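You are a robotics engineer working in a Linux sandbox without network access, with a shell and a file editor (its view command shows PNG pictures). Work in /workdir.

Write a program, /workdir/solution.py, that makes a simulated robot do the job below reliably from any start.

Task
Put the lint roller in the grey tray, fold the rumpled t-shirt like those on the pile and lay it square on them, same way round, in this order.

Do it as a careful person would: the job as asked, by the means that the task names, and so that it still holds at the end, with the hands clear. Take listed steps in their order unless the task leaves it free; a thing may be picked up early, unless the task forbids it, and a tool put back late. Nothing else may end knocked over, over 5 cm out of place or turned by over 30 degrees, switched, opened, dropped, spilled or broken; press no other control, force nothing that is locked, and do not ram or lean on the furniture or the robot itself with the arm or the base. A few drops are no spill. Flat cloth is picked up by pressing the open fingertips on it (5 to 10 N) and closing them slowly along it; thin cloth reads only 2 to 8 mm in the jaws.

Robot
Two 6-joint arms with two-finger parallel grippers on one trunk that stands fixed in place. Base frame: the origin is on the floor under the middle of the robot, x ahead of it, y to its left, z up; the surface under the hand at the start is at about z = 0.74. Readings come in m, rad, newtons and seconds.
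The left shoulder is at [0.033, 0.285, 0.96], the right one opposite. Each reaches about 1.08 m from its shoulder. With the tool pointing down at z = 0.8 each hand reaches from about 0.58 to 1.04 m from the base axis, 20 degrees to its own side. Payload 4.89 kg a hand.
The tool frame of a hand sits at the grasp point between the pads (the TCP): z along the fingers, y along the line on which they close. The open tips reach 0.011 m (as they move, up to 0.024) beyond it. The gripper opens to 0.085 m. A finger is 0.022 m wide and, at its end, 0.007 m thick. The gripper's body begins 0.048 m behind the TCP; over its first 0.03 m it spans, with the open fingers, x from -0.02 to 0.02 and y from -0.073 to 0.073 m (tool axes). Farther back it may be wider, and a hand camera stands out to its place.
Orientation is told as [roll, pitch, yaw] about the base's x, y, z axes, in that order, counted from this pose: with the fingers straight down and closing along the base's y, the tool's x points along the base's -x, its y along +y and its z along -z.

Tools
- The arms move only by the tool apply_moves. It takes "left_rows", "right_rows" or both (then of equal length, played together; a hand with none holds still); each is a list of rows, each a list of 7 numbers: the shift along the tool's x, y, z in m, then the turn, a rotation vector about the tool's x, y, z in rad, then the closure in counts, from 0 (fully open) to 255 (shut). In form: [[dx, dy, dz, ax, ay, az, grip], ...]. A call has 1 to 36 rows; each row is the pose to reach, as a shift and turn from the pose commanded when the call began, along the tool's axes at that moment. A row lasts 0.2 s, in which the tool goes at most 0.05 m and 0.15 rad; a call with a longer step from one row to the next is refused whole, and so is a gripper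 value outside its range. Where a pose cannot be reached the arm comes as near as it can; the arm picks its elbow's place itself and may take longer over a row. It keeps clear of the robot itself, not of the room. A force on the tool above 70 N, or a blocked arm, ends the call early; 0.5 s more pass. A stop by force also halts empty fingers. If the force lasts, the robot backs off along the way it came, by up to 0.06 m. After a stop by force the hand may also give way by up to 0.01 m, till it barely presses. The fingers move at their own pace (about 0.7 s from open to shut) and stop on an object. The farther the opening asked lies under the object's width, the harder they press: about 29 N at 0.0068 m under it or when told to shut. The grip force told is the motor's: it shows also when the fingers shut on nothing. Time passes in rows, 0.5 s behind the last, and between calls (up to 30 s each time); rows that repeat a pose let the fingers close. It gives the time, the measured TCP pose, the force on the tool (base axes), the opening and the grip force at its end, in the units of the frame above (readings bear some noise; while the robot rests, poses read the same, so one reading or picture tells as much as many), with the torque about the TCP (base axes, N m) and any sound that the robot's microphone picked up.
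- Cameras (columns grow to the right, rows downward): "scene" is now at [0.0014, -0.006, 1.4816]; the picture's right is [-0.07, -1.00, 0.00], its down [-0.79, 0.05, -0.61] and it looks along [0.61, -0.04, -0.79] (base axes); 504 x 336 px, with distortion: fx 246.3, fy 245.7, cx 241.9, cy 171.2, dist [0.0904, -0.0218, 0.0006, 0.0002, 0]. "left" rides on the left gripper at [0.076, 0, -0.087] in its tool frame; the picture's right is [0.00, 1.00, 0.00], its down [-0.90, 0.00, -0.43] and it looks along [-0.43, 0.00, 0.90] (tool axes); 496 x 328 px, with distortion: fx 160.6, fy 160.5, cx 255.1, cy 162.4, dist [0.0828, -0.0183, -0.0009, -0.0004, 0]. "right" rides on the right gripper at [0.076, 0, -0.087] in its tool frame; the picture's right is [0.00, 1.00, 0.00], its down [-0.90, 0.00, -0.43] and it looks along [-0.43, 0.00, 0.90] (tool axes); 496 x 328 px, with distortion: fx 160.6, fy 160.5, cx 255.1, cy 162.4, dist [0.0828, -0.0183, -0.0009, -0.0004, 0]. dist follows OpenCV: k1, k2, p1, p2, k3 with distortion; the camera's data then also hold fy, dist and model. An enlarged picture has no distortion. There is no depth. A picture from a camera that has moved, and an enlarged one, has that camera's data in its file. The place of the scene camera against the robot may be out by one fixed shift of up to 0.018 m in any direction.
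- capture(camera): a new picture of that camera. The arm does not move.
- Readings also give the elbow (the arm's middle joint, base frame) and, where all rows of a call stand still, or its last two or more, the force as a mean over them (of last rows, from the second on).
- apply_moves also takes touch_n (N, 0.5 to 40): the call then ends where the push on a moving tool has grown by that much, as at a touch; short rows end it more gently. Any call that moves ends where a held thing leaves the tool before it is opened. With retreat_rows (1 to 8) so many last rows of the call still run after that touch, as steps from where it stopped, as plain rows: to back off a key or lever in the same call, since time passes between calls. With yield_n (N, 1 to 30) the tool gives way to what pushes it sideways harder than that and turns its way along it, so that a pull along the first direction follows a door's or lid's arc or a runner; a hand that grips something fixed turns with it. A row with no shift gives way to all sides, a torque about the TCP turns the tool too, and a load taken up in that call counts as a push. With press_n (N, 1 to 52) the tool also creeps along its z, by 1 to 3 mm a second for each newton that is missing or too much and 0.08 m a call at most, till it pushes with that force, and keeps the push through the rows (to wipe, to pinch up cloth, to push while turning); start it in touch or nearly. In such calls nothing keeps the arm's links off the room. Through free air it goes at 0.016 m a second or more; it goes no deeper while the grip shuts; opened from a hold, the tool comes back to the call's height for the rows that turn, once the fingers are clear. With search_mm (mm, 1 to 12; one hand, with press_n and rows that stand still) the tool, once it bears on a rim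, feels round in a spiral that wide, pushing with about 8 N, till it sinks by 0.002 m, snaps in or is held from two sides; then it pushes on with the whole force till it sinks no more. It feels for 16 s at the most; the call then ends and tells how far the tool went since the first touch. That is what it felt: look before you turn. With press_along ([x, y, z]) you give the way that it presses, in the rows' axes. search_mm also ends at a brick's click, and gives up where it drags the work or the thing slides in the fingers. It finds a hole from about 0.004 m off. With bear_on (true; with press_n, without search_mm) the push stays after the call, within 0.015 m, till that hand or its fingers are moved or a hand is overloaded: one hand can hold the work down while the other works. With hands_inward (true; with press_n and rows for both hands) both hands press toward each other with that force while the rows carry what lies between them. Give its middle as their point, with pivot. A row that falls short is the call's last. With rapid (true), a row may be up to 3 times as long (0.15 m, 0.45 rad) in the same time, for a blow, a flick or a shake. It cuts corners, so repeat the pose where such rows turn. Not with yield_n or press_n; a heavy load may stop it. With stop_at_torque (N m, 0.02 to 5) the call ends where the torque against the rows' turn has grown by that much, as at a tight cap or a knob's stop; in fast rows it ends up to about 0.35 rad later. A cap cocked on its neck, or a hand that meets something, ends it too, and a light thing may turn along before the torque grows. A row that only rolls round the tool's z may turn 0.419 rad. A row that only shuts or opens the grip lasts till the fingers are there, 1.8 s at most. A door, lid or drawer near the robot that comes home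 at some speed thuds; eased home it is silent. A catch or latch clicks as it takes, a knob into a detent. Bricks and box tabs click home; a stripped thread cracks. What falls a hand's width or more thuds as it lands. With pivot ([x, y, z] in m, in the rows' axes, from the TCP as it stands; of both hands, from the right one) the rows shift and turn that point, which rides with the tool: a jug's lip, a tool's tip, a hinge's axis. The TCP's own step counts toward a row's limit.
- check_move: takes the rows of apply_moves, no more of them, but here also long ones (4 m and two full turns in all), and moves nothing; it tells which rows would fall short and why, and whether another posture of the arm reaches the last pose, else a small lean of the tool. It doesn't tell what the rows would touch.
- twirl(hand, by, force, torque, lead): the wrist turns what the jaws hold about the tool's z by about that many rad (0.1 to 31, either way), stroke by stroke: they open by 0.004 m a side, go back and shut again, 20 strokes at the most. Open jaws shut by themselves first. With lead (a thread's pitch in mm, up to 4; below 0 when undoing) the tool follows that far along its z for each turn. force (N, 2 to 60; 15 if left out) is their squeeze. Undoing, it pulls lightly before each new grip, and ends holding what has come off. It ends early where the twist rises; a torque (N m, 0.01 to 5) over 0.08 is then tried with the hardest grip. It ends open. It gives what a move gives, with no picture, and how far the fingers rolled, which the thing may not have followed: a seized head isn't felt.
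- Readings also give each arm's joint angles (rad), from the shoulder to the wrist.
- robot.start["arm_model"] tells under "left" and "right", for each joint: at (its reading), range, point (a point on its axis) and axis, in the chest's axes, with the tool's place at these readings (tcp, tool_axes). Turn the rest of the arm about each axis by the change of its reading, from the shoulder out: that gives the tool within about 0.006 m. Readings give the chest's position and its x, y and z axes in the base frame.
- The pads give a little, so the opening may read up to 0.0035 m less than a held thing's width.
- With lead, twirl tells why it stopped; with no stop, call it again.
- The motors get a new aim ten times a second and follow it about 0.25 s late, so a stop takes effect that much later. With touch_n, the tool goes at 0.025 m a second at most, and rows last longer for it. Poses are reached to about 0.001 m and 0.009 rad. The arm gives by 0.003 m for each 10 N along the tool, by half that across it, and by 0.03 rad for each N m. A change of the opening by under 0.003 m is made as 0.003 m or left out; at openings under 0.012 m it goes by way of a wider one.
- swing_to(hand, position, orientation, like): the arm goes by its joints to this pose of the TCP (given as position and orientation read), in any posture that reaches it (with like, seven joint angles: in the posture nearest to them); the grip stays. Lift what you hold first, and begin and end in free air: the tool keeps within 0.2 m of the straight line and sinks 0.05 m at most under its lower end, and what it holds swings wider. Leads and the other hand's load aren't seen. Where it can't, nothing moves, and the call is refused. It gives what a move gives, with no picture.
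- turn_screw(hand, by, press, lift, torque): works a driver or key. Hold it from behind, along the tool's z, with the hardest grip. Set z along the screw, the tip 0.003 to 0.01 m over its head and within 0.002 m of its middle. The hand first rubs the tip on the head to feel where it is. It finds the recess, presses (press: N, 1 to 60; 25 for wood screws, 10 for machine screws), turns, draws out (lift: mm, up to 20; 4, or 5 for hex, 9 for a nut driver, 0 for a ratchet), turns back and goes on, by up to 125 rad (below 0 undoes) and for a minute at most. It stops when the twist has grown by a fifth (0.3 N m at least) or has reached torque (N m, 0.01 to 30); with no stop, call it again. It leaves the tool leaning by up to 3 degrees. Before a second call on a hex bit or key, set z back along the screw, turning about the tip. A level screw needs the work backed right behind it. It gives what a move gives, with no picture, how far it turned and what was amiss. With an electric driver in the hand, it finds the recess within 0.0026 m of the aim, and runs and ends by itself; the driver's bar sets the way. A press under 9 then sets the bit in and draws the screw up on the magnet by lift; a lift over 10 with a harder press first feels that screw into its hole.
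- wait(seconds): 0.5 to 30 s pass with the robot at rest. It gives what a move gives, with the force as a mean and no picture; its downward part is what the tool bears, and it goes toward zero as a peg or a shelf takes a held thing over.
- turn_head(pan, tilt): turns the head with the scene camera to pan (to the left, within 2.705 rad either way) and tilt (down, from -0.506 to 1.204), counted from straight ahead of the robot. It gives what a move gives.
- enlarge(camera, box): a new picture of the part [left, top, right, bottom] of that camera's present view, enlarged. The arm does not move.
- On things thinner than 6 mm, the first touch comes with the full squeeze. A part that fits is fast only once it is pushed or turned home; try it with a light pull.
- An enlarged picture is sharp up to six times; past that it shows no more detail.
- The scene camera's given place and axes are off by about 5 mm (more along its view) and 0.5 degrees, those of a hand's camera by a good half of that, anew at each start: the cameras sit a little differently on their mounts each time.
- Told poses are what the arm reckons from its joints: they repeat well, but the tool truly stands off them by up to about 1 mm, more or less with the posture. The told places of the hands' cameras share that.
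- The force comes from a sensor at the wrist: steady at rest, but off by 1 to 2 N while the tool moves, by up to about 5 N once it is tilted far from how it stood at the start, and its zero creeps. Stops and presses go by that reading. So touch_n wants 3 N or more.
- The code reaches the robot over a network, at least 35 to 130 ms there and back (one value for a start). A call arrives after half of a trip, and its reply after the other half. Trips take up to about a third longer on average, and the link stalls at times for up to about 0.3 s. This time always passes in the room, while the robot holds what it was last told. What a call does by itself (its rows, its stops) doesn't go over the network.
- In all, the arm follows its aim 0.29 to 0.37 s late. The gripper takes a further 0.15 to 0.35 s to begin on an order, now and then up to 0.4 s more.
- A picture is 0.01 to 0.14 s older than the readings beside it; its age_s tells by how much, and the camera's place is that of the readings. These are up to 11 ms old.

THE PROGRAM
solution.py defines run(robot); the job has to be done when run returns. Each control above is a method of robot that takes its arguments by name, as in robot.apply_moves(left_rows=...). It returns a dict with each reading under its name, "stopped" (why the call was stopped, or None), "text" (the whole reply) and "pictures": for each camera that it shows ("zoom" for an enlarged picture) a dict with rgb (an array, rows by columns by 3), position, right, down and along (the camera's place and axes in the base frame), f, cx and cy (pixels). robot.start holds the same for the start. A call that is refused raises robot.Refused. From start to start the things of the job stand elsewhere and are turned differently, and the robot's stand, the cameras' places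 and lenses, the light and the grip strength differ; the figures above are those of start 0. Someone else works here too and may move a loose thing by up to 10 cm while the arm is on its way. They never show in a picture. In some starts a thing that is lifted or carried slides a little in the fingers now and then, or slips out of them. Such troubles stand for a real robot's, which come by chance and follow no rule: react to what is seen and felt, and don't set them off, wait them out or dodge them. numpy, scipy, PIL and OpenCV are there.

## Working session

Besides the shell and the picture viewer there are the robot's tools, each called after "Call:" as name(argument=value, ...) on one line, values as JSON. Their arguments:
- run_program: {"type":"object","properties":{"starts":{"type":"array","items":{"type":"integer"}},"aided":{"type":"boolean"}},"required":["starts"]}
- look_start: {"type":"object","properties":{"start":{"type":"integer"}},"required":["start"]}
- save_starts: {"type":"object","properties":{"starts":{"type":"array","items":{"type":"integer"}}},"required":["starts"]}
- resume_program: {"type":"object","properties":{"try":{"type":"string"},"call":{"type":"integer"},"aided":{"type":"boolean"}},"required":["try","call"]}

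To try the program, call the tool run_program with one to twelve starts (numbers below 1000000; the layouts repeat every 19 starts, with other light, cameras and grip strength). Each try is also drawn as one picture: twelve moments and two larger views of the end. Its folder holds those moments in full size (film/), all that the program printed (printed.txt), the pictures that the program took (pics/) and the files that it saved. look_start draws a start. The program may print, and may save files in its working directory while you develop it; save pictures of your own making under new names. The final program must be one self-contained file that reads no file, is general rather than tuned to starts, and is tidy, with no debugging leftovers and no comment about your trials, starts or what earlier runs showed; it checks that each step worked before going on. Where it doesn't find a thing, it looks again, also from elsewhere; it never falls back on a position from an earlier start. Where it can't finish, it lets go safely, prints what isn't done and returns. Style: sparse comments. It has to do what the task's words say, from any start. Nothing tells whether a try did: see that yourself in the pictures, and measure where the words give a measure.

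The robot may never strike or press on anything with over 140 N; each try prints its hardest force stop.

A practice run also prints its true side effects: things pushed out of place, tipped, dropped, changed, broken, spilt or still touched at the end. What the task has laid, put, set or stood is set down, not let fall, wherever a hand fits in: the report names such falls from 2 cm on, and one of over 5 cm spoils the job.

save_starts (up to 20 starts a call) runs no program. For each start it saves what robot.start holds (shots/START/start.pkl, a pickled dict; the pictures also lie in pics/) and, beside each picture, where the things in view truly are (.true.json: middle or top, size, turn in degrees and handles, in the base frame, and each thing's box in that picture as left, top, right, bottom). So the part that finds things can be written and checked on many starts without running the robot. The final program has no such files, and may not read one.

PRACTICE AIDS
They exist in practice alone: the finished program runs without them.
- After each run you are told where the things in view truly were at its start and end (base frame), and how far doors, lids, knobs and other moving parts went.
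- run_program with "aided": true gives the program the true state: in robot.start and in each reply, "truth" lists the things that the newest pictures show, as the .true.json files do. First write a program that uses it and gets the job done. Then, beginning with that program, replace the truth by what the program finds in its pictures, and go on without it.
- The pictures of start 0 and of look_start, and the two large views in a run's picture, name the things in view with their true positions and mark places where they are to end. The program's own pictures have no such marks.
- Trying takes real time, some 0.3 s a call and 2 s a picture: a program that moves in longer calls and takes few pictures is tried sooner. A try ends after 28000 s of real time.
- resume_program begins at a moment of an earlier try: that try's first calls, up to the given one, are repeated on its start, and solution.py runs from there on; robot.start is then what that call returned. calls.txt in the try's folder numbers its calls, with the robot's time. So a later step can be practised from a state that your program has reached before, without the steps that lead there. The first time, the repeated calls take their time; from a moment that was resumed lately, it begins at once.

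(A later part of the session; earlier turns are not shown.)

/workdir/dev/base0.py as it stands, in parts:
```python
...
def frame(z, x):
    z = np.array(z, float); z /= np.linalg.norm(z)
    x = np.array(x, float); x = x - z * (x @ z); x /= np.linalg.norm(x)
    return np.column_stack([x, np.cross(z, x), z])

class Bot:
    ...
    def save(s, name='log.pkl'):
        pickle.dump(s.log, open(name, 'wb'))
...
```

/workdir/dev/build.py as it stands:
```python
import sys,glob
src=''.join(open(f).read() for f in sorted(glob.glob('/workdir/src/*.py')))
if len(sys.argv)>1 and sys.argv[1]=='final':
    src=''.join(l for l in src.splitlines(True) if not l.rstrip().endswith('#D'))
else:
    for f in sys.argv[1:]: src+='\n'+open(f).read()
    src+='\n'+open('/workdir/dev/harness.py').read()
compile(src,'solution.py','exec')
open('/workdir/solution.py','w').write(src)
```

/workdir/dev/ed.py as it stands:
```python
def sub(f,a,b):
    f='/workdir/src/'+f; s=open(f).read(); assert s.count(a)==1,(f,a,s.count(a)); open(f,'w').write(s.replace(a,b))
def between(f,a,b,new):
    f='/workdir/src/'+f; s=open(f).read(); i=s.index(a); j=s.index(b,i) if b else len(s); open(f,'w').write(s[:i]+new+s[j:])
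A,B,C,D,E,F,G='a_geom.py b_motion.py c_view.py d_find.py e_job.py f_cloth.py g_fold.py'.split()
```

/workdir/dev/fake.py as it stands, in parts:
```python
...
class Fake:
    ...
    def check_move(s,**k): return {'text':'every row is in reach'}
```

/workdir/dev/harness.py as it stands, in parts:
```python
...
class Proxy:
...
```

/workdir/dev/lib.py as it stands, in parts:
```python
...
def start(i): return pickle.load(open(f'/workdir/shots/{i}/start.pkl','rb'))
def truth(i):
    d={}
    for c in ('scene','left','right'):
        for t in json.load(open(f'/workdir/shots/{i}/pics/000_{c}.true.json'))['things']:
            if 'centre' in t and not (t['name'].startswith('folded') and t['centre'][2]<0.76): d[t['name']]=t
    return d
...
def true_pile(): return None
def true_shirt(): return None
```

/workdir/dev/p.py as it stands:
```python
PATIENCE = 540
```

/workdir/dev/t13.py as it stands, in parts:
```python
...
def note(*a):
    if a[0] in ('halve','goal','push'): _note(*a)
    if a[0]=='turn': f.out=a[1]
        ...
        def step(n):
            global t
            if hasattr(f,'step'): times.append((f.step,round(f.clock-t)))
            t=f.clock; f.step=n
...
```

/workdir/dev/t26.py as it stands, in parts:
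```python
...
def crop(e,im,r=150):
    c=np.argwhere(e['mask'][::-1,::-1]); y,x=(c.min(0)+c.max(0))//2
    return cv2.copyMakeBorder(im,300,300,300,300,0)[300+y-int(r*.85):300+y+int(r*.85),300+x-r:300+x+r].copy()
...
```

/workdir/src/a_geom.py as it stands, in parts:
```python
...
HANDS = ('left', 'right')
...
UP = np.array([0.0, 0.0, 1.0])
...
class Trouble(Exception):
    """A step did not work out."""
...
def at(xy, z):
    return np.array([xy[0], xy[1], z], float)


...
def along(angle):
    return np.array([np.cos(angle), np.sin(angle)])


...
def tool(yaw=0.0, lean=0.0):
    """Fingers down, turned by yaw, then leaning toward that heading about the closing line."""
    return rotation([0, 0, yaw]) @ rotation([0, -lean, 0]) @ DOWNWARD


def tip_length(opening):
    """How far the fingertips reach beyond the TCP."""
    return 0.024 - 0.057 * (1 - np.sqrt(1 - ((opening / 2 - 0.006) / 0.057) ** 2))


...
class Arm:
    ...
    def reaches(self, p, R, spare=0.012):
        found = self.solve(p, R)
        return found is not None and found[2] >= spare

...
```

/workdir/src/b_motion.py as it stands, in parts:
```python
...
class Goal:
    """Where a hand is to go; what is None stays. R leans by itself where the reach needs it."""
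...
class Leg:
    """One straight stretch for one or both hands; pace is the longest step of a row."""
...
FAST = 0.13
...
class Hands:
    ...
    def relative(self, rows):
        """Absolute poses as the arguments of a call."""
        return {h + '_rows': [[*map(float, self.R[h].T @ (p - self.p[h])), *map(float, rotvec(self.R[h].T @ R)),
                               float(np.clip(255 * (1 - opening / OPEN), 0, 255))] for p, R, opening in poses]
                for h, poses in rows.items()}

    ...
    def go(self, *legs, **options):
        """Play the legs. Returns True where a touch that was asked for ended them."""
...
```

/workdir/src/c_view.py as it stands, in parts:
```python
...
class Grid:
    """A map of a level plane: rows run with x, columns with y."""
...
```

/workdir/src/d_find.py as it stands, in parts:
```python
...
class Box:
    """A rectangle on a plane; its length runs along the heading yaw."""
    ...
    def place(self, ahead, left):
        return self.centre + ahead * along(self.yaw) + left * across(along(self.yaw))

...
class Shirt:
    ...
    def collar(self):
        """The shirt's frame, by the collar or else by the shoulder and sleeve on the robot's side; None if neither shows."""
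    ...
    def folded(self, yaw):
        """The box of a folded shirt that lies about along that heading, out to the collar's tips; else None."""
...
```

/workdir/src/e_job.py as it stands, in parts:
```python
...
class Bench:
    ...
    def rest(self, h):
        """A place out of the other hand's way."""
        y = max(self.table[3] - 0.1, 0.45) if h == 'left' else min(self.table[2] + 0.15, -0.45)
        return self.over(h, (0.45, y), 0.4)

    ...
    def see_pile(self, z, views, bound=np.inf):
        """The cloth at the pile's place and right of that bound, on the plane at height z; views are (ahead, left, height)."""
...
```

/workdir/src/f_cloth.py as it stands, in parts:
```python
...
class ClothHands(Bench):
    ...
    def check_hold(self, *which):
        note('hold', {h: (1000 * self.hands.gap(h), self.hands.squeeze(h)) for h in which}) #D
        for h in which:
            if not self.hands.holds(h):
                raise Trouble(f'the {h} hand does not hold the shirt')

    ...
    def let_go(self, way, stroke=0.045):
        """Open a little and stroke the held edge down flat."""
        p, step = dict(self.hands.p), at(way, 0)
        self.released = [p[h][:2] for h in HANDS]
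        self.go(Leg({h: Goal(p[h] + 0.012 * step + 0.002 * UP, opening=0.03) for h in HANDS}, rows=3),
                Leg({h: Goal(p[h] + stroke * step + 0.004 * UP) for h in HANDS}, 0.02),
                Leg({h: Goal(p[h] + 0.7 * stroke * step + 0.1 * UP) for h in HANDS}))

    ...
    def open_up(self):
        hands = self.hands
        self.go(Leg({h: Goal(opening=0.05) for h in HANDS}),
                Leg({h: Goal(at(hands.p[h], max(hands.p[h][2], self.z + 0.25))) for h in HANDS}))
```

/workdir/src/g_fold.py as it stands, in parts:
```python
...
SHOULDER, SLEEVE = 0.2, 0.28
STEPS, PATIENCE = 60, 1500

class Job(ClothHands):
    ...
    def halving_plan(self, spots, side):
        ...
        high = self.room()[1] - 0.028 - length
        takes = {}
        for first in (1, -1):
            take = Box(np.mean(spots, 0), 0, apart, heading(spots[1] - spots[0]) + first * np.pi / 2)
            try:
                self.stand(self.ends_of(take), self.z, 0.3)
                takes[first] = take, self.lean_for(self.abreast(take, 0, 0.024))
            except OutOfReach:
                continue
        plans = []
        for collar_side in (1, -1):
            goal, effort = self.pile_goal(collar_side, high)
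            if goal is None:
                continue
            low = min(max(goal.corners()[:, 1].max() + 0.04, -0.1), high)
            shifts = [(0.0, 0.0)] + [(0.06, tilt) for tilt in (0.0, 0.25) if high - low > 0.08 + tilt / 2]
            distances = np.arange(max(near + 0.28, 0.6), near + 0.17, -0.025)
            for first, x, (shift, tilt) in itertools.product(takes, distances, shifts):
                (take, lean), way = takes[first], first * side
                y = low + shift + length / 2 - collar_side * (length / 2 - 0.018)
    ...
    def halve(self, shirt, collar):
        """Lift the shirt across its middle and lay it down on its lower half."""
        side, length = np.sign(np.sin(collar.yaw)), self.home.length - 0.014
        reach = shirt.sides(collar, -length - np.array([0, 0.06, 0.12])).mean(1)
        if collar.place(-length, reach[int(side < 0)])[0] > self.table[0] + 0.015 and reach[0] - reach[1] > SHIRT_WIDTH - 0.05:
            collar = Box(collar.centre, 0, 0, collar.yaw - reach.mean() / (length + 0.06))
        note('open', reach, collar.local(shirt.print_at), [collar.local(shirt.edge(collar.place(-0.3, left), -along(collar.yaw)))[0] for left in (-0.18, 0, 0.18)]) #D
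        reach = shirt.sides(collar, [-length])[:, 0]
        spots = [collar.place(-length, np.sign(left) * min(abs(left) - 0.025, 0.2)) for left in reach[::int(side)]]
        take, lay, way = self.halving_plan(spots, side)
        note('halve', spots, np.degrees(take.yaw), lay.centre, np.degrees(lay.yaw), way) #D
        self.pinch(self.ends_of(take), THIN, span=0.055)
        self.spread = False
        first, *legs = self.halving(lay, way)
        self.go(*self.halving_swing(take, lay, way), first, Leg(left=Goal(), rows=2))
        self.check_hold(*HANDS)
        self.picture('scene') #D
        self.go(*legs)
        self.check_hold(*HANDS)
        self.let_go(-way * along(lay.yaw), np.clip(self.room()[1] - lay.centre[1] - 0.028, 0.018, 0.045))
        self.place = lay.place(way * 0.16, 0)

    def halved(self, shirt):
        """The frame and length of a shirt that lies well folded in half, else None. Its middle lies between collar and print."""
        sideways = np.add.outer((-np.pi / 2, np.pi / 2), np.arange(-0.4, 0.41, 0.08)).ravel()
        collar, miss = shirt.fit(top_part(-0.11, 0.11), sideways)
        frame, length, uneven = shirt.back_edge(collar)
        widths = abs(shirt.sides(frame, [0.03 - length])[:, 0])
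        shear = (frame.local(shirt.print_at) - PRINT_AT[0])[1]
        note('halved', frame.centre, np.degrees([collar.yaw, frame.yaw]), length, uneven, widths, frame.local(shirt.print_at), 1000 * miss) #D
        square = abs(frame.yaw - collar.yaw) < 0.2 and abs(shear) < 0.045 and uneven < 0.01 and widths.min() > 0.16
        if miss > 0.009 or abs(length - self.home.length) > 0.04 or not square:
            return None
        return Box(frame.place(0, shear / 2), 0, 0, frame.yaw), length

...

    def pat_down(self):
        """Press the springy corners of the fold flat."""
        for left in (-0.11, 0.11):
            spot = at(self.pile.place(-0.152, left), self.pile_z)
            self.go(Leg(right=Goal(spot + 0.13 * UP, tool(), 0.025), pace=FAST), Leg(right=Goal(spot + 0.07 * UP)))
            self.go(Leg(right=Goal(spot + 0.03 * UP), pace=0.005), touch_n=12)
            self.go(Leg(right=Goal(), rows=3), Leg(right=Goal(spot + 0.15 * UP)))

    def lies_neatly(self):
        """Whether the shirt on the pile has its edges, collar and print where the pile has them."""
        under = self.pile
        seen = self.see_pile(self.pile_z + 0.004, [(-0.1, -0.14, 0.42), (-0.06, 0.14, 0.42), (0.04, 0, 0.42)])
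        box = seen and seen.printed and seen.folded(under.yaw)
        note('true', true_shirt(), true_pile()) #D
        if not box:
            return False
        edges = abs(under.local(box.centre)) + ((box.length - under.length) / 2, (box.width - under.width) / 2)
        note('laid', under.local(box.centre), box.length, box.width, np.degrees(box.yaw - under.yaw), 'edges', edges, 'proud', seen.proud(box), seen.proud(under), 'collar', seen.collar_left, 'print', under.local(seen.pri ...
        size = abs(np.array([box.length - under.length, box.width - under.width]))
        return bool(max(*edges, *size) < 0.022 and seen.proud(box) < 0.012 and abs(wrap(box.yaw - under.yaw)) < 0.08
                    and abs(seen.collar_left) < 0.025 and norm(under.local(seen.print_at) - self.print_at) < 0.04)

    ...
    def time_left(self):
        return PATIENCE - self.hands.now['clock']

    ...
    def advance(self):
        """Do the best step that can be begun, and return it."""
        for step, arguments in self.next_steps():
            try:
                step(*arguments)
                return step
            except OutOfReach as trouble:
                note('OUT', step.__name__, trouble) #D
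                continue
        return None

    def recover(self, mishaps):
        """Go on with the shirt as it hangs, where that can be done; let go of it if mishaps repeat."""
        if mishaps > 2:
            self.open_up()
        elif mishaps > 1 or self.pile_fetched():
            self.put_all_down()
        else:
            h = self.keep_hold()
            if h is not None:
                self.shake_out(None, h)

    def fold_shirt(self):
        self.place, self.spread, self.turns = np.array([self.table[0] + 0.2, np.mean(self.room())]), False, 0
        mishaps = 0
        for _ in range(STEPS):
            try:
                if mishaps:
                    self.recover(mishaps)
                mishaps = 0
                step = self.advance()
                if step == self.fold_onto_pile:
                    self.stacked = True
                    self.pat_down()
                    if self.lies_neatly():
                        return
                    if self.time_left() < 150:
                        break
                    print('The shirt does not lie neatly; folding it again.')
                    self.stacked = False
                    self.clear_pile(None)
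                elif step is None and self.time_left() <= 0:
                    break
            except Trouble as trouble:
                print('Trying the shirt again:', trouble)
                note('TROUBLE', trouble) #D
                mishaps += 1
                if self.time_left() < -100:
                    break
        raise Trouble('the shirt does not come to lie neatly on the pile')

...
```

View /tmp/z.png

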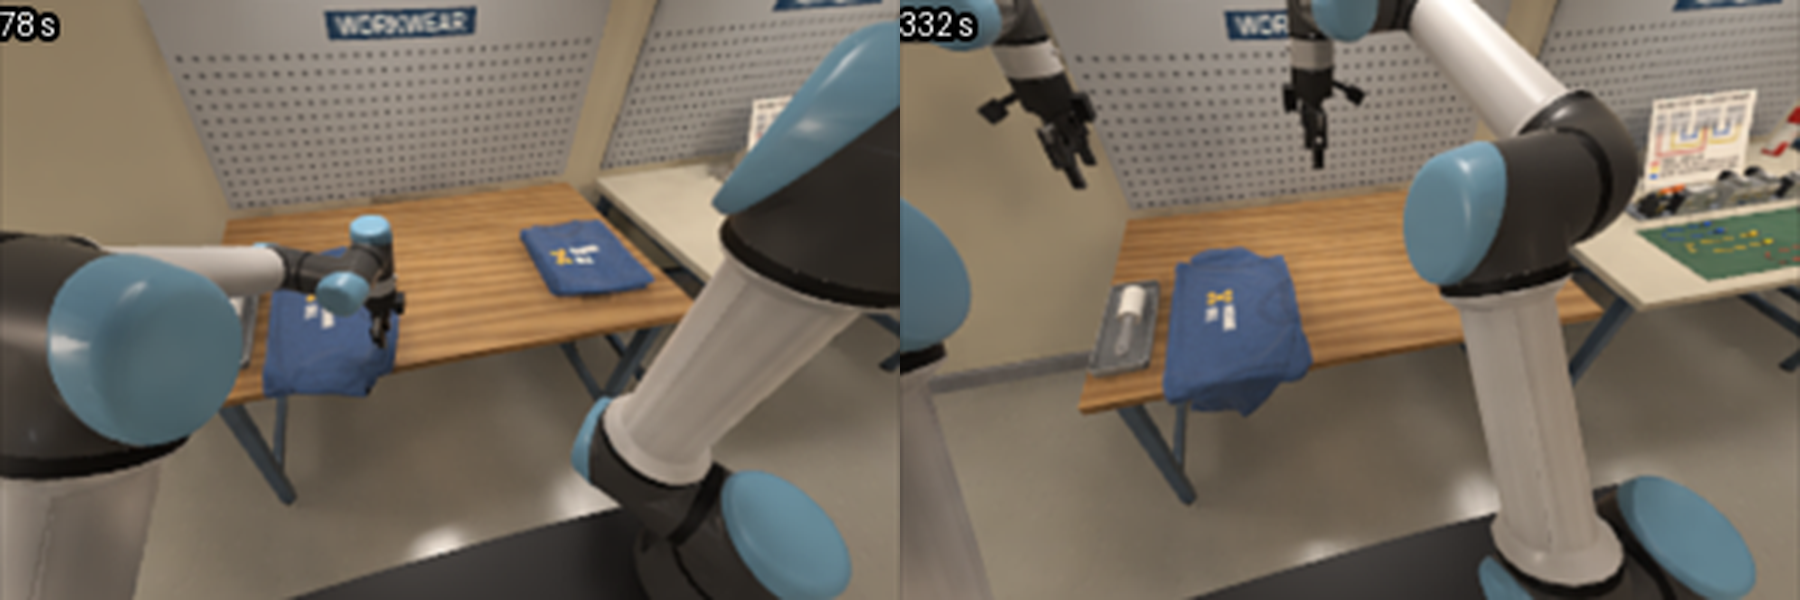

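```bash
cd /workdir; cat > /tmp/e.py <<'EOF'
exec(open('/workdir/dev/ed.py').read())
sub(G,"STEPS, PATIENCE = 60, 1500","STEPS, PATIENCE = 80, 2200")
sub(G,"""        self.check_hold(*HANDS)
        self.let_go(-side * along(line.yaw))
        self.go(Leg(left=self.rest('left'), pace=FAST))
""","""        self.check_hold(*HANDS)
        self.stacked = True
        self.let_go(-side * along(line.yaw))
        self.go(Leg(left=self.rest('left'), pace=FAST))
        self.pat_down()
""")
between(G,"    def pat_down(self):","    def lies_neatly(self):",'''    def pat_down(self):
        """Press the springy corners of the fold flat. Close to the robot the wrist leans away from its body."""
        for left in (-0.11, 0.11):
            spot = at(self.pile.place(-0.152, left), self.pile_z)
            R = tool(0, -np.clip(5 * (0.37 - spot[0]), 0, 0.5))
            spot -= tip_length(0.025) * (R - tool())[:, 2]
            self.go(Leg(right=Goal(spot + 0.13 * UP, R, 0.025), pace=FAST), Leg(right=Goal(spot + 0.07 * UP)))
            self.go(Leg(right=Goal(spot + 0.03 * UP), pace=0.005), touch_n=12)
            self.go(Leg(right=Goal(), rows=3), Leg(right=Goal(spot + 0.15 * UP)))

''')
sub(G,"""        if mishaps > 2:
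            self.open_up()
        elif""","""        if mishaps > 2:
            self.open_up()
        elif self.stacked:
            self.open_up()
            self.go(Leg(left=self.rest('left'), pace=FAST))
        elif""")
sub(G,"""                step = self.advance()
                if step == self.fold_onto_pile:
                    self.stacked = True
                    self.pat_down()
                    if self.lies_neatly():
""","""                if not self.stacked and not self.advance() and self.time_left() <= 0:
                    break
                if self.stacked:
                    if self.lies_neatly():
""")
sub(G,"""                elif step is None and self.time_left() <= 0:
                    break
""","")
sub(G,'''"""Do the best step that can be begun, and return it."""''','''"""Do the best step that can be begun; False if there is none."""''')
sub(G,"""                step(*arguments)
                return step
""","""                step(*arguments)
                return True
""")
sub(G,"""                continue
        return None

    def recover""","""                continue
        return False

    def recover""")
sub(G,"""        square = abs(frame.yaw - collar.yaw) < 0.2 and abs(shear) < 0.045 and uneven < 0.01 and widths.min() > 0.16
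        if miss > 0.009 or abs(length - self.home.length) > 0.04 or not square:
""","""        overhangs = frame.place(0.03 - length, -widths[1])[0] < self.table[0] + 0.015
        wide = widths[0] > 0.16 and widths[1] > (0.11 if overhangs else 0.16)
        square = abs(frame.yaw - collar.yaw) < 0.2 and abs(shear) < 0.045 and uneven < 0.01
        if miss > 0.009 or abs(length - self.home.length) > 0.04 or not square or not wide:
""")
EOF
python3 /tmp/e.py; diff old/src_025/g_fold.py src/g_fold.py; sed -n 1,78p src/a_geom.py | grep -A12 '^def tool\|^def tip_length\|^def fingertip\|^def at'
cat > dev/q.py <<'EOF'
def run(robot):
    hands=Hands(robot)
    for y in (-0.45,-0.36,-0.28,-0.2,-0.1):
        line=''
        for x in (0.26,0.28,0.30,0.32,0.34,0.36):
            line+=' | %.2f '%x
            for lean in (0,-0.15,-0.3,-0.5):
                R=tool(0,lean); p=np.array([x,y,0.805])-tip_length(0.025)*(R-tool())[:,2]
                rows=[(np.array([0.45,y,1.0]),tool(),.025),(p+0.1*UP,R,.025),(p,R,.025)]
                t=robot.check_move(**hands.relative({'right':rows}))['text']
                line+=('.' if 'every row is in reach' in t else 'B' if 'body' in t else 'O' if 'other arm' in t else 'x')+('' if hands.arm['right'].reaches(p,R) else '!')
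        print(y,line)
EOF
python3 dev/build.py dev/q.py
```

```text
7c7
< STEPS, PATIENCE = 60, 1500
---
> STEPS, PATIENCE = 80, 2200
133,134c133,136
<         square = abs(frame.yaw - collar.yaw) < 0.2 and abs(shear) < 0.045 and uneven < 0.01 and widths.min() > 0.16
<         if miss > 0.009 or abs(length - self.home.length) > 0.04 or not square:
---
>         overhangs = frame.place(0.03 - length, -widths[1])[0] < self.table[0] + 0.015
>         wide = widths[0] > 0.16 and widths[1] > (0.11 if overhangs else 0.16)
>         square = abs(frame.yaw - collar.yaw) < 0.2 and abs(shear) < 0.045 and uneven < 0.01
>         if miss > 0.009 or abs(length - self.home.length) > 0.04 or not square or not wide:
200a203
>         self.stacked = True
202a206
>         self.pat_down()
205c209
<         """Press the springy corners of the fold flat."""
---
>         """Press the springy corners of the fold flat. Close to the robot the wrist leans away from its body."""
208c212,214
<             self.go(Leg(right=Goal(spot + 0.13 * UP, tool(), 0.025), pace=FAST), Leg(right=Goal(spot + 0.07 * UP)))
---
>             R = tool(0, -np.clip(5 * (0.37 - spot[0]), 0, 0.5))
>             spot -= tip_length(0.025) * (R - tool())[:, 2]
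>             self.go(Leg(right=Goal(spot + 0.13 * UP, R, 0.025), pace=FAST), Leg(right=Goal(spot + 0.07 * UP)))
264c270
<         """Do the best step that can be begun, and return it."""
---
>         """Do the best step that can be begun; False if there is none."""
268c274
<                 return step
---
>                 return True
272c278
<         return None
---
>         return False
277a284,286
>         elif self.stacked:
>             self.open_up()
>             self.go(Leg(left=self.rest('left'), pace=FAST))
293,296c302,304
<                 step = self.advance()
<                 if step == self.fold_onto_pile:
<                     self.stacked = True
<                     self.pat_down()
---
>                 if not self.stacked and not self.advance() and self.time_left() <= 0:
>                     break
>                 if self.stacked:
304,305d311
<                 elif step is None and self.time_left() <= 0:
<                     break
def at(xy, z):
    return np.array([xy[0], xy[1], z], float)


def heading(v):
    return float(np.arctan2(v[1], v[0]))


def along(angle):
    return np.array([np.cos(angle), np.sin(angle)])


def across(v):
--
def tool(yaw=0.0, lean=0.0):
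    """Fingers down, turned by yaw, then leaning toward that heading about the closing line."""
    return rotation([0, 0, yaw]) @ rotation([0, -lean, 0]) @ DOWNWARD


def tip_length(opening):
    """How far the fingertips reach beyond the TCP."""
    return 0.024 - 0.057 * (1 - np.sqrt(1 - ((opening / 2 - 0.006) / 0.057) ** 2))


def fingertip_depth(R, opening):
    """How far below the TCP the fingertips' lowest edge lies."""
    return -tip_length(opening) * R[2, 2] + 0.011 * abs(R[2, 0]) + (opening / 2 + 0.007) * abs(R[2, 1])
```

Call:
resume_program(try="025_start1051", call=1)

```text
start 1051: the program ran to its end; ended at 1 s after 0 calls; force stops 0; side effects: none; picture: runs/026_start1051/film.png
truly, at the start (base frame, m): lint roller middle [0.5, -0.269, 0.766], turned 17.0 degrees; grey tray top [0.435, 0.3, 0.744], turned 0.0 degrees; blue work t-shirt middle [0.417, 0.006, 0.781], its own corners (two of the hem, then the upper outer ends) [[0.275, -0.008, 0.742], [0.41, 0.022, 0.741], [0.369, -0.099, 0.743], [0.322, 0.051, 0.741]], the middle of its top edge [0.549, 0.053, 0.749], 13% lying open; grey tray middle [0.435, 0.3, 0.755], turned 0.0 degrees; folded blue t-shirt middle [0.456, -0.547, 0.769], turned -83.0 degrees
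truly, at the end (base frame, m): lint roller middle [0.5, -0.269, 0.766], turned 17.0 degrees; grey tray top [0.435, 0.3, 0.744], turned 0.0 degrees; blue work t-shirt middle [0.417, 0.006, 0.781], its own corners (two of the hem, then the upper outer ends) [[0.275, -0.008, 0.742], [0.41, 0.022, 0.741], [0.369, -0.099, 0.743], [0.322, 0.051, 0.741]], the middle of its top edge [0.549, 0.053, 0.749], 13% lying open; grey tray middle [0.435, 0.3, 0.755], turned 0.0 degrees
```

```bash
cd /workdir; python3 dev/build.py final; ls -d runs/026*; tail -5 runs/026*/log.txt | cut -c1-300
```

```text
runs/026_start1051
    with open(d + '/replies.pkl', 'rb') as f:
         ~~~~^^^^^^^^^^^^^^^^^^^^^^^^^^
FileNotFoundError: [Errno 2] No such file or directory: '/workdir/runs/025_start1051/replies.pkl'

# end real 0.355 cpu 0.389
```

```bash
cd /workdir; python3 dev/build.py final; cat dev/q.py | sed 's/^    hands=Hands(robot)/    import pickle\n    first=pickle.load(open("\/workdir\/runs\/024_start1032\/replies.pkl","rb"))[3]\n    robot.start.setdefault("arm_model",first["arm_model"]); robot.start.setdefault("chest position",first["chest position"])\n    hands=Hands(robot)/' >> solution.py; tail -18 solution.py | head -8
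```

```text
    attempt('the pile is not back in its place', job.pile_back)
    attempt('the tray with the lint roller is not back in its place', job.tray_back)
    attempt('the hands are not clear', job.stand_clear)
def run(robot):
    import pickle
    first=pickle.load(open("/workdir/runs/024_start1032/replies.pkl","rb"))[3]
    robot.start.setdefault("arm_model",first["arm_model"]); robot.start.setdefault("chest position",first["chest position"])
    hands=Hands(robot)
```

Call:
resume_program(try="025_start1051", call=1)

```text
start 1051: the program ran to its end; ended at 10 s after 120 calls; force stops 0; side effects: none; picture: runs/027_start1051/film.png
truly, at the start (base frame, m): lint roller middle [0.5, -0.269, 0.766], turned 17.0 degrees; grey tray top [0.435, 0.3, 0.744], turned 0.0 degrees; blue work t-shirt middle [0.417, 0.006, 0.781], its own corners (two of the hem, then the upper outer ends) [[0.275, -0.008, 0.742], [0.41, 0.022, 0.741], [0.369, -0.099, 0.743], [0.322, 0.051, 0.741]], the middle of its top edge [0.549, 0.053, 0.749], 13% lying open; grey tray middle [0.435, 0.3, 0.755], turned 0.0 degrees; folded blue t-shirt middle [0.456, -0.547, 0.769], turned -83.0 degrees
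truly, at the end (base frame, m): lint roller middle [0.5, -0.269, 0.766], turned 17.0 degrees; grey tray top [0.435, 0.3, 0.744], turned 0.0 degrees; blue work t-shirt middle [0.417, 0.006, 0.781], its own corners (two of the hem, then the upper outer ends) [[0.275, -0.008, 0.742], [0.41, 0.022, 0.741], [0.369, -0.099, 0.743], [0.322, 0.051, 0.741]], the middle of its top edge [0.549, 0.053, 0.749], 13% lying open; grey tray middle [0.435, 0.3, 0.755], turned 0.0 degrees
-0.45  | 0.26 B!B.. | 0.28 B!... | 0.30 B!... | 0.32 .... | 0.34 .... | 0.36 ....
-0.36  | 0.26 B!B.. | 0.28 B!... | 0.30 B... | 0.32 .... | 0.34 .... | 0.36 ....
-0.28  | 0.26 B!... | 0.28 .... | 0.30 .... | 0.32 .... | 0.34 .... | 0.36 ....
-0.2  | 0.26 .... | 0.28 .... | 0.30 .... | 0.32 .... | 0.34 .... | 0.36 ....
-0.1  | 0.26 .... | 0.28 .... | 0.30 .... | 0.32 .... | 0.34 .... | 0.36 ....
```

```bash
cd /workdir; python3 dev/build.py final
```

```text
(no output)
```

```bash
cd /workdir; cat > /tmp/e.py <<'EOF'
exec(open('/workdir/dev/ed.py').read())
sub(G,"""        seen = self.see_pile(self.pile_z + 0.004, [(-0.1, -0.14, 0.42), (-0.06, 0.14, 0.42), (0.04, 0, 0.42)])
        box = seen and seen.printed and seen.folded(under.yaw)
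        note('true', true_shirt(), true_pile()) #D
        if not box:
            return False
""","""        for views in ([(-0.1, -0.14, 0.42), (-0.06, 0.14, 0.42), (0.04, 0, 0.42)], [(-0.04, 0.12, 0.5), (0.07, -0.06, 0.5)]):
            seen = self.see_pile(self.pile_z + 0.004, views)
            box = seen and seen.printed and seen.folded(under.yaw)
            if box:
                break
        else:
            return False
""")
EOF
python3 /tmp/e.py
cat > dev/t48.py <<'EOF'
exec(open('/workdir/dev/fake.py').read())
def trial(fail_at, neat):
    T=truth(6); tx,ty=T['grey tray']['centre'][:2]
    f=Fake(start(6),None); job=Job(f); job.table=(tx-.215,tx+.535,ty-1.05,ty+.25); job.grid=Grid((tx-.365,ty-1.08),(tx+.535,ty+.28),.003)
    job.tray=Box((tx,ty+.175),.3,.127,0); job.home=job.waiting=Box((.456,-.548),.353,.273,.12); job.pile=Box((.44,-.25),.353,.273,.12); job.pile_z=.779; job.stacked=False
    job.picture=lambda c: None; job.fetch_pile=lambda *a: None; ev=[]
    fr=Box((.568,.343),0,0,1.59); s=types.SimpleNamespace(outline=np.array([[.5,0.]]))
    def steps():
        ev.append('look'); yield job.fold_onto_pile,(s,fr,.354)
    job.next_steps=steps
    verdicts=iter(neat); job.lies_neatly=lambda:(ev.append('check'),next(verdicts))[1]
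    job.clear_pile=lambda s: ev.append('clear')
    for name in ('let_go','pat_down'):
        def wrapped(*a,name=name,g=getattr(job,name),once=[]):
            ev.append(name)
            if name==fail_at and not once: once.append(1); raise Trouble('injected')
            return g(*a)
        setattr(job,name,wrapped)
    job.fold_shirt(); print(fail_at,neat,ev,job.stacked,round(f.clock))
trial(None,[True]); trial('pat_down',[True]); trial('let_go',[True]); trial('pat_down',[False,True])
EOF
python3 dev/t48.py; timeout 100 python3 dev/t13.py 6 1 2>&1 | grep -i 'clock\|UNREACH\|error\|Trace\|CLEAR\|JUMP' | cut -c1-150
python3 - <<'EOF'
import re,glob,numpy as np
D={}
for d in sorted(glob.glob('/workdir/runs/024_*')):
    D[d[-4:]]=np.array([[float(m[2]),float(m[3])] for l in open(d+'/log.txt') if (m:=re.match(r'(\d+) \w+ r(\d+) t([\d.]+)',l))])
for r in range(0,7200,900):
    a=[900/(np.interp(r+900,*v.T)-np.interp(r,*v.T)) for v in D.values() if v[-1,0]>r+900]
    if a: print(r,len(a),np.round(np.median(a),1),np.round(min(a),1),np.round(max(a),1))
EOF
```

```text
# pinch {'left': (array([0.43011953, 0.25733656]), np.float64(0.0), np.float64(-4.859999999999999), 7.0000000000000036, 8, np.float64(0.0)), 'right': (array([0.43488175, 0.00938228]), np.float64(0.0), np.float64(-4.859999999999999), 7.0000000000000036, 8, np.float64(0.0))}
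# tightened {'left': (np.float64(3.7), 4.0, 8), 'right': (np.float64(3.7), 4.0, 8)}
# tightened {'left': (np.float64(0.4000000000000002), 4.0, 8), 'right': (np.float64(0.4000000000000002), 4.0, 8)}
# hold {'left': (4.0, 8), 'right': (4.0, 8)}
# hold {'left': (4.0, 8), 'right': (4.0, 8)}
# hold {'left': (4.0, 8), 'right': (4.0, 8)}
None [True] ['look', 'let_go', 'pat_down', 'check'] True 35
# pinch {'left': (array([0.43011953, 0.25733656]), np.float64(0.0), np.float64(-4.859999999999999), 7.0000000000000036, 8, np.float64(0.0)), 'right': (array([0.43488175, 0.00938228]), np.float64(0.0), np.float64(-4.859999999999999), 7.0000000000000036, 8, np.float64(0.0))}
# tightened {'left': (np.float64(3.7), 4.0, 8), 'right': (np.float64(3.7), 4.0, 8)}
# tightened {'left': (np.float64(0.4000000000000002), 4.0, 8), 'right': (np.float64(0.4000000000000002), 4.0, 8)}
# hold {'left': (4.0, 8), 'right': (4.0, 8)}
# hold {'left': (4.0, 8), 'right': (4.0, 8)}
# hold {'left': (4.0, 8), 'right': (4.0, 8)}
Trying the shirt again: injected
# TROUBLE injected
pat_down [True] ['look', 'let_go', 'pat_down', 'check'] True 26
# pinch {'left': (array([0.43011953, 0.25733656]), np.float64(0.0), np.float64(-4.859999999999999), 7.0000000000000036, 8, np.float64(0.0)), 'right': (array([0.43488175, 0.00938228]), np.float64(0.0), np.float64(-4.859999999999999), 7.0000000000000036, 8, np.float64(0.0))}
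# tightened {'left': (np.float64(3.7), 4.0, 8), 'right': (np.float64(3.7), 4.0, 8)}
# tightened {'left': (np.float64(0.4000000000000002), 4.0, 8), 'right': (np.float64(0.4000000000000002), 4.0, 8)}
# hold {'left': (4.0, 8), 'right': (4.0, 8)}
# hold {'left': (4.0, 8), 'right': (4.0, 8)}
# hold {'left': (4.0, 8), 'right': (4.0, 8)}
Trying the shirt again: injected
# TROUBLE injected
let_go [True] ['look', 'let_go', 'check'] True 24
# pinch {'left': (array([0.43011953, 0.25733656]), np.float64(0.0), np.float64(-4.859999999999999), 7.0000000000000036, 8, np.float64(0.0)), 'right': (array([0.43488175, 0.00938228]), np.float64(0.0), np.float64(-4.859999999999999), 7.0000000000000036, 8, np.float64(0.0))}
# tightened {'left': (np.float64(3.7), 4.0, 8), 'right': (np.float64(3.7), 4.0, 8)}
# tightened {'left': (np.float64(0.4000000000000002), 4.0, 8), 'right': (np.float64(0.4000000000000002), 4.0, 8)}
# hold {'left': (4.0, 8), 'right': (4.0, 8)}
# hold {'left': (4.0, 8), 'right': (4.0, 8)}
# hold {'left': (4.0, 8), 'right': (4.0, 8)}
Trying the shirt again: injected
# TROUBLE injected
The shirt does not lie neatly; folding it again.
# pinch {'left': (array([0.43011953, 0.25733656]), np.float64(0.0), np.float64(-4.859999999999999), 7.0000000000000036, 8, np.float64(0.0)), 'right': (array([0.43488175, 0.00938228]), np.float64(0.0), np.float64(-4.859999999999999), 7.0000000000000036, 8, np.float64(0.0))}
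# tightened {'left': (np.float64(3.7), 4.0, 8), 'right': (np.float64(3.7), 4.0, 8)}
# tightened {'left': (np.float64(0.4000000000000002), 4.0, 8), 'right': (np.float64(0.4000000000000002), 4.0, 8)}
# hold {'left': (4.0, 8), 'right': (4.0, 8)}
# hold {'left': (4.0, 8), 'right': (4.0, 8)}
# hold {'left': (4.0, 8), 'right': (4.0, 8)}
pat_down [False, True] ['look', 'let_go', 'pat_down', 'check', 'clear', 'look', 'let_go', 'pat_down', 'check'] True 60
clock 273 159 [('room', 0), ('shake', 158), ('turn', 25), ('halve', 19), ('pile', 59), ('redo', 0), ('home', 11)] cpu 3.0
clock 275 159 [('room', 0), ('shake', 158), ('turn', 26), ('halve', 20), ('pile', 59), ('redo', 0), ('home', 12)] cpu 2.7
clock 301 165 [('room', 0), ('shake', 170), ('turn', 26), ('halve', 25), ('pile', 67), ('redo', 0), ('home', 13)] cpu 4.6
0 12 8.7 8.1 9.4
900 12 16.9 13.3 17.6
1800 12 16.0 15.0 19.7
2700 12 15.2 11.8 17.7
3600 11 12.4 10.2 14.2
4500 7 10.2 8.7 12.6
5400 6 9.5 8.4 10.9
6300 1 8.6 8.6 8.6
```

```bash
cd /workdir; cp -r src old/src_028; python3 dev/build.py final; cp solution.py old/solution_028.py; echo "" > dev/none.py; python3 dev/build.py dev/none.py; T=$(date -d '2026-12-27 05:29:00 UTC' +%s); cat >> solution.py <<EOF
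class _Over(BaseException): pass
_getattr = Proxy.__getattr__
def _boxed(s, name):
    if $T < _time.time() < $T + 1500: raise _Over()
    return _getattr(s, name)
Proxy.__getattr__ = _boxed
_run2 = run
def run(robot):
    try: _run2(robot)
    except _Over: print('CUT SHORT by the time box: counts as not done')
EOF
python3 -c "compile(open('solution.py').read(),'s','exec')"; grep -n 'PATIENCE' solution.py
```

```text
1409:STEPS, PATIENCE = 80, 2200
1648:        return PATIENCE - self.hands.now['clock']
```

Call:
run_program(starts=[1057,1058,1059,1060,1070], aided=false)

```text
start 1057: the program ran to its end; ended at 363 s after 222 calls; force stops 0; side effects: none; picture: runs/028_start1057/film.png
truly, at the start (base frame, m): lint roller middle [0.744, -0.318, 0.766], turned -8.0 degrees; grey tray top [0.585, 0.25, 0.744], turned 0.0 degrees; blue work t-shirt middle [0.529, -0.063, 0.781], its own corners (two of the hem, then the upper outer ends) [[0.399, -0.004, 0.742], [0.532, -0.045, 0.741], [0.434, -0.13, 0.743], [0.47, 0.023, 0.741]], the middle of its top edge [0.667, -0.089, 0.749], 13% lying open; grey tray middle [0.585, 0.25, 0.755], turned 0.0 degrees; folded blue t-shirt middle [0.656, -0.59, 0.769], turned -88.0 degrees; folded blue t-shirt middle [0.673, -0.584, 0.749], turned -91.0 degrees
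truly, at the end (base frame, m): lint roller middle [0.58, 0.243, 0.77], turned 0.0 degrees; grey tray top [0.584, 0.248, 0.744], turned 0.0 degrees; blue work t-shirt middle [0.629, -0.613, 0.794], its own corners (two of the hem, then the upper outer ends) [[0.775, -0.571, 0.781], [0.72, -0.59, 0.79], [0.679, -0.577, 0.781], [0.687, -0.656, 0.795]], the middle of its top edge [0.815, -0.605, 0.784], 27% lying open; folded blue t-shirt middle [0.655, -0.593, 0.769], turned -88.0 degrees; folded blue t-shirt middle [0.671, -0.591, 0.749], turned -89.0 degrees

start 1058: the program ran to its end; ended at 531 s after 310 calls; force stops 0; side effects: none; picture: runs/028_start1058/film.png
truly, at the start (base frame, m): lint roller middle [0.552, -0.357, 0.766], turned -16.0 degrees; grey tray top [0.635, 0.2, 0.744], turned 0.0 degrees; blue work t-shirt middle [0.674, -0.164, 0.781], its own corners (two of the hem, then the upper outer ends) [[0.547, -0.1, 0.742], [0.677, -0.146, 0.741], [0.577, -0.227, 0.743], [0.618, -0.076, 0.741]], the middle of its top edge [0.811, -0.195, 0.749], 13% lying open; folded blue t-shirt middle [0.66, -0.632, 0.769], turned -90.0 degrees; grey tray middle [0.635, 0.2, 0.755], turned 0.0 degrees; folded blue t-shirt middle [0.677, -0.629, 0.749], turned -93.0 degrees
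truly, at the end (base frame, m): lint roller middle [0.635, 0.192, 0.77], turned 1.0 degrees; grey tray top [0.635, 0.196, 0.744], turned 0.0 degrees; blue work t-shirt middle [0.632, -0.65, 0.79], its own corners (two of the hem, then the upper outer ends) [[0.791, -0.595, 0.781], [0.767, -0.67, 0.789], [0.674, -0.616, 0.78], [0.675, -0.693, 0.793]], the middle of its top edge [0.812, -0.665, 0.781], 29% lying open; folded blue t-shirt middle [0.655, -0.638, 0.769], turned -91.0 degrees; folded blue t-shirt middle [0.672, -0.638, 0.749], turned -91.0 degrees
Trying the lint roller again: the lint roller is no longer there

start 1059: the program ran to its end; ended at 642 s after 352 calls; force stops 0; side effects: none; picture: runs/028_start1059/film.png
truly, at the start (base frame, m): lint roller middle [0.844, -0.267, 0.766], turned -16.0 degrees; grey tray top [0.685, 0.25, 0.744], turned 0.0 degrees; blue work t-shirt middle [0.636, -0.054, 0.781], its own corners (two of the hem, then the upper outer ends) [[0.496, -0.024, 0.742], [0.634, -0.035, 0.741], [0.558, -0.139, 0.743], [0.559, 0.018, 0.741]], the middle of its top edge [0.776, -0.049, 0.749], 13% lying open; grey tray middle [0.685, 0.25, 0.755], turned 0.0 degrees; folded blue t-shirt middle [0.699, -0.606, 0.769], turned -88.0 degrees; folded blue t-shirt middle [0.716, -0.599, 0.749], turned -91.0 degrees
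truly, at the end (base frame, m): lint roller middle [0.686, 0.233, 0.77], turned 0.0 degrees; grey tray top [0.685, 0.242, 0.744], turned 0.0 degrees; blue work t-shirt middle [0.683, -0.62, 0.791], its own corners (two of the hem, then the upper outer ends) [[0.833, -0.578, 0.783], [0.816, -0.629, 0.781], [0.728, -0.555, 0.78], [0.725, -0.675, 0.789]], the middle of its top edge [0.863, -0.613, 0.781], 28% lying open; folded blue t-shirt middle [0.701, -0.609, 0.769], turned -88.0 degrees
Trying the shirt again: stopped in row 14 (right hand): the held thing left the tool; the commanded pose is now the measured one

start 1060: the program ran to its end; ended at 566 s after 342 calls; force stops 0; side effects: none; picture: runs/028_start1060/film.png
truly, at the start (base frame, m): lint roller middle [0.696, -0.122, 0.766], turned 18.0 degrees; grey tray top [0.685, 0.45, 0.744], turned 0.0 degrees; blue work t-shirt middle [0.692, 0.06, 0.781], its own corners (two of the hem, then the upper outer ends) [[0.553, 0.092, 0.742], [0.691, 0.079, 0.741], [0.612, -0.024, 0.743], [0.616, 0.133, 0.741]], the middle of its top edge [0.832, 0.063, 0.749], 13% lying open; grey tray middle [0.685, 0.45, 0.755], turned 0.0 degrees
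truly, at the end (base frame, m): lint roller middle [0.686, 0.439, 0.77], turned 1.0 degrees; grey tray top [0.686, 0.448, 0.744], turned 0.0 degrees; blue work t-shirt middle [0.737, -0.384, 0.79], its own corners (two of the hem, then the upper outer ends) [[0.899, -0.345, 0.781], [0.883, -0.391, 0.781], [0.784, -0.348, 0.78], [0.761, -0.428, 0.792]], the middle of its top edge [0.911, -0.4, 0.784], 28% lying open
Trying the shirt again: stopped in row 1 (right hand): the held thing left the tool; the commanded pose is now the measured one
Trying the shirt again: stopped in row 18 (right hand): the held thing left the tool; the commanded pose is now the measured one

start 1070: the program ran to its end; ended at 554 s after 304 calls; force stops 0; side effects: none; picture: runs/028_start1070/film.png
truly, at the start (base frame, m): lint roller middle [0.5, -0.269, 0.766], turned 17.0 degrees; grey tray top [0.435, 0.3, 0.744], turned 0.0 degrees; blue work t-shirt middle [0.417, 0.005, 0.781], its own corners (two of the hem, then the upper outer ends) [[0.275, -0.008, 0.742], [0.41, 0.022, 0.741], [0.369, -0.099, 0.743], [0.322, 0.051, 0.741]], the middle of its top edge [0.549, 0.053, 0.749], 13% lying open; grey tray middle [0.435, 0.3, 0.755], turned 0.0 degrees
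truly, at the end (base frame, m): lint roller middle [0.429, 0.291, 0.77], turned 0.0 degrees; grey tray top [0.437, 0.298, 0.744], turned 0.0 degrees; blue work t-shirt middle [0.451, -0.559, 0.792], its own corners (two of the hem, then the upper outer ends) [[0.603, -0.514, 0.784], [0.618, -0.577, 0.781], [0.451, -0.509, 0.787], [0.497, -0.569, 0.79]], the middle of its top edge [0.612, -0.548, 0.801], 26% lying open; folded blue t-shirt middle [0.46, -0.552, 0.769], turned -83.0 degrees; folded blue t-shirt middle [0.474, -0.543, 0.749], turned -84.0 degrees; grey tray middle [0.437, 0.298, 0.755], turned 0.0 degrees
```

```bash
cd /workdir; cp old/solution_028.py solution.py; md5sum solution.py; grep -c 'note(\|save(\|true_\|_tb\|_Over' solution.py; for d in runs/028_*; do echo $d; grep -h '^# laid\|TROUBLE\|NOT DONE\|CRASH\|!!' $d/log.txt | cut -c1-190; done
```

```text
f75fc9fe51007d2acf16ccf2a2de5aa9  solution.py
0
runs/028_start1057
# laid [-0.001 -0.004] 0.353 0.273 1.376 edges [0.003 0.006] proud 0.009 0.010 collar -0.011 print [-0.019 0.024] 70.16
runs/028_start1058
# TROUBLE the lint roller is no longer there
# laid [-0.003 -0.005] 0.359 0.282 -0.340 edges [0.006 0.009] proud 0.004 0.013 collar -0.012 print [-0.022 0.016] 69.8
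runs/028_start1059
# TROUBLE stopped in row 14 (right hand): the held thing left the tool; the commanded pose is now the measured one
# laid [-0.000 -0.002] 0.354 0.276 0.978 edges [0.003 0.005] proud 0.005 0.009 collar -0.003 print [-0.017 0.020] 69.56
runs/028_start1060
# TROUBLE stopped in row 1 (right hand): the held thing left the tool; the commanded pose is now the measured one
# TROUBLE stopped in row 18 (right hand): the held thing left the tool; the commanded pose is now the measured one
# laid [-0.005 -0.003] 0.352 0.282 0.314 edges [0.005 0.007] proud 0.005 0.010 collar -0.006 print [-0.030 0.021] 76.28
runs/028_start1070
# laid [0.005 0.002] 0.352 0.276 -0.411 edges [0.006 0.006] proud 0.005 0.009 collar -0.006 print [-0.028 0.039] 72.64
```

```bash
cd /workdir; python3 - <<'EOF'
import glob,re
from PIL import Image, ImageDraw
S=[1057,1058,1059,1060,1070]
W=Image.new('RGB',(5*400,400+270+270))
for i,s in enumerate(S):
    d=f'runs/028_start{s}'
    P=sorted(glob.glob(d+'/d*_pile.png'))
    im=Image.open(P[-1]).resize((400,400),Image.LANCZOS); ImageDraw.Draw(im).text((5,5),f'{s} {P[-1][-13:]}',fill='red'); W.paste(im,(400*i,0))
    F=Image.open(d+'/film.png')
    W.paste(F.crop((20,600,620,1000)).resize((400,270),Image.LANCZOS),(400*i,400)); W.paste(F.crop((660,600,1260,1000)).resize((400,270),Image.LANCZOS),(400*i,670))
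    print(s,[p[-13:-9] for p in P], sorted(glob.glob(d+'/pics/*zoom*.png'))[-4:][0][-22:])
W.save('/tmp/ends.png')
Z=sorted(glob.glob('runs/028_start1070/pics/*zoom*.png'))[-4:]
W=Image.new('RGB',(2000,500))
for i,z in enumerate(Z):
    im=Image.open(z); im.thumbnail((500,500)); W.paste(im,(500*i,0))
W.save('/tmp/z.png')
EOF
python3 dev/build.py final; md5sum solution.py old/solution_028.py; diff <(grep -v '#D$' runs/028_start1057/solution.py | head -$(wc -l < solution.py)) solution.py | wc -l; cat runs/028_*/printed.txt | cut -c1-110; grep -n '#' solution.py | grep -v -- '-----' | head; head -20 solution.py; awk 'length>130' solution.py | wc -l
```

```text
1057 ['d009', 'd160', 'd167', 'd197', 'd204', 'd211'] 1057/pics/225_zoom.png
1058 ['d009', 'd255', 'd262', 'd292', 'd299'] 1058/pics/324_zoom.png
1059 ['d009', 'd298', 'd305', 'd334', 'd341'] 1059/pics/369_zoom.png
1060 ['d009', 'd284', 'd291', 'd321', 'd328', 'd331'] 1060/pics/358_zoom.png
1070 ['d009', 'd253', 'd260', 'd286', 'd293'] 1070/pics/317_zoom.png
f75fc9fe51007d2acf16ccf2a2de5aa9  solution.py
f75fc9fe51007d2acf16ccf2a2de5aa9  old/solution_028.py
0
Trying the lint roller again: the lint roller is no longer there
Trying the shirt again: stopped in row 14 (right hand): the held thing left the tool; the commanded pose is no
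Trying the shirt again: stopped in row 1 (right hand): the held thing left the tool; the commanded pose is now
Trying the shirt again: stopped in row 18 (right hand): the held thing left the tool; the commanded pose is no
605:# The shirt seen from the middle between its collar's tips: places as (ahead, left).
"""Lint roller into the tray; then spread the t-shirt, fold it and lay it on the pile."""
import itertools

import numpy as np
import cv2
from scipy import ndimage, optimize
from scipy.spatial.transform import Rotation

HANDS = ('left', 'right')
SIDE = {'left': 1, 'right': -1}
OTHER = {'left': 'right', 'right': 'left'}
UP = np.array([0.0, 0.0, 1.0])
DOWNWARD = np.diag([-1.0, 1.0, -1.0])
OPEN, SHUT = 0.085, 0.0


class Trouble(Exception):
    """A step did not work out."""


0
```

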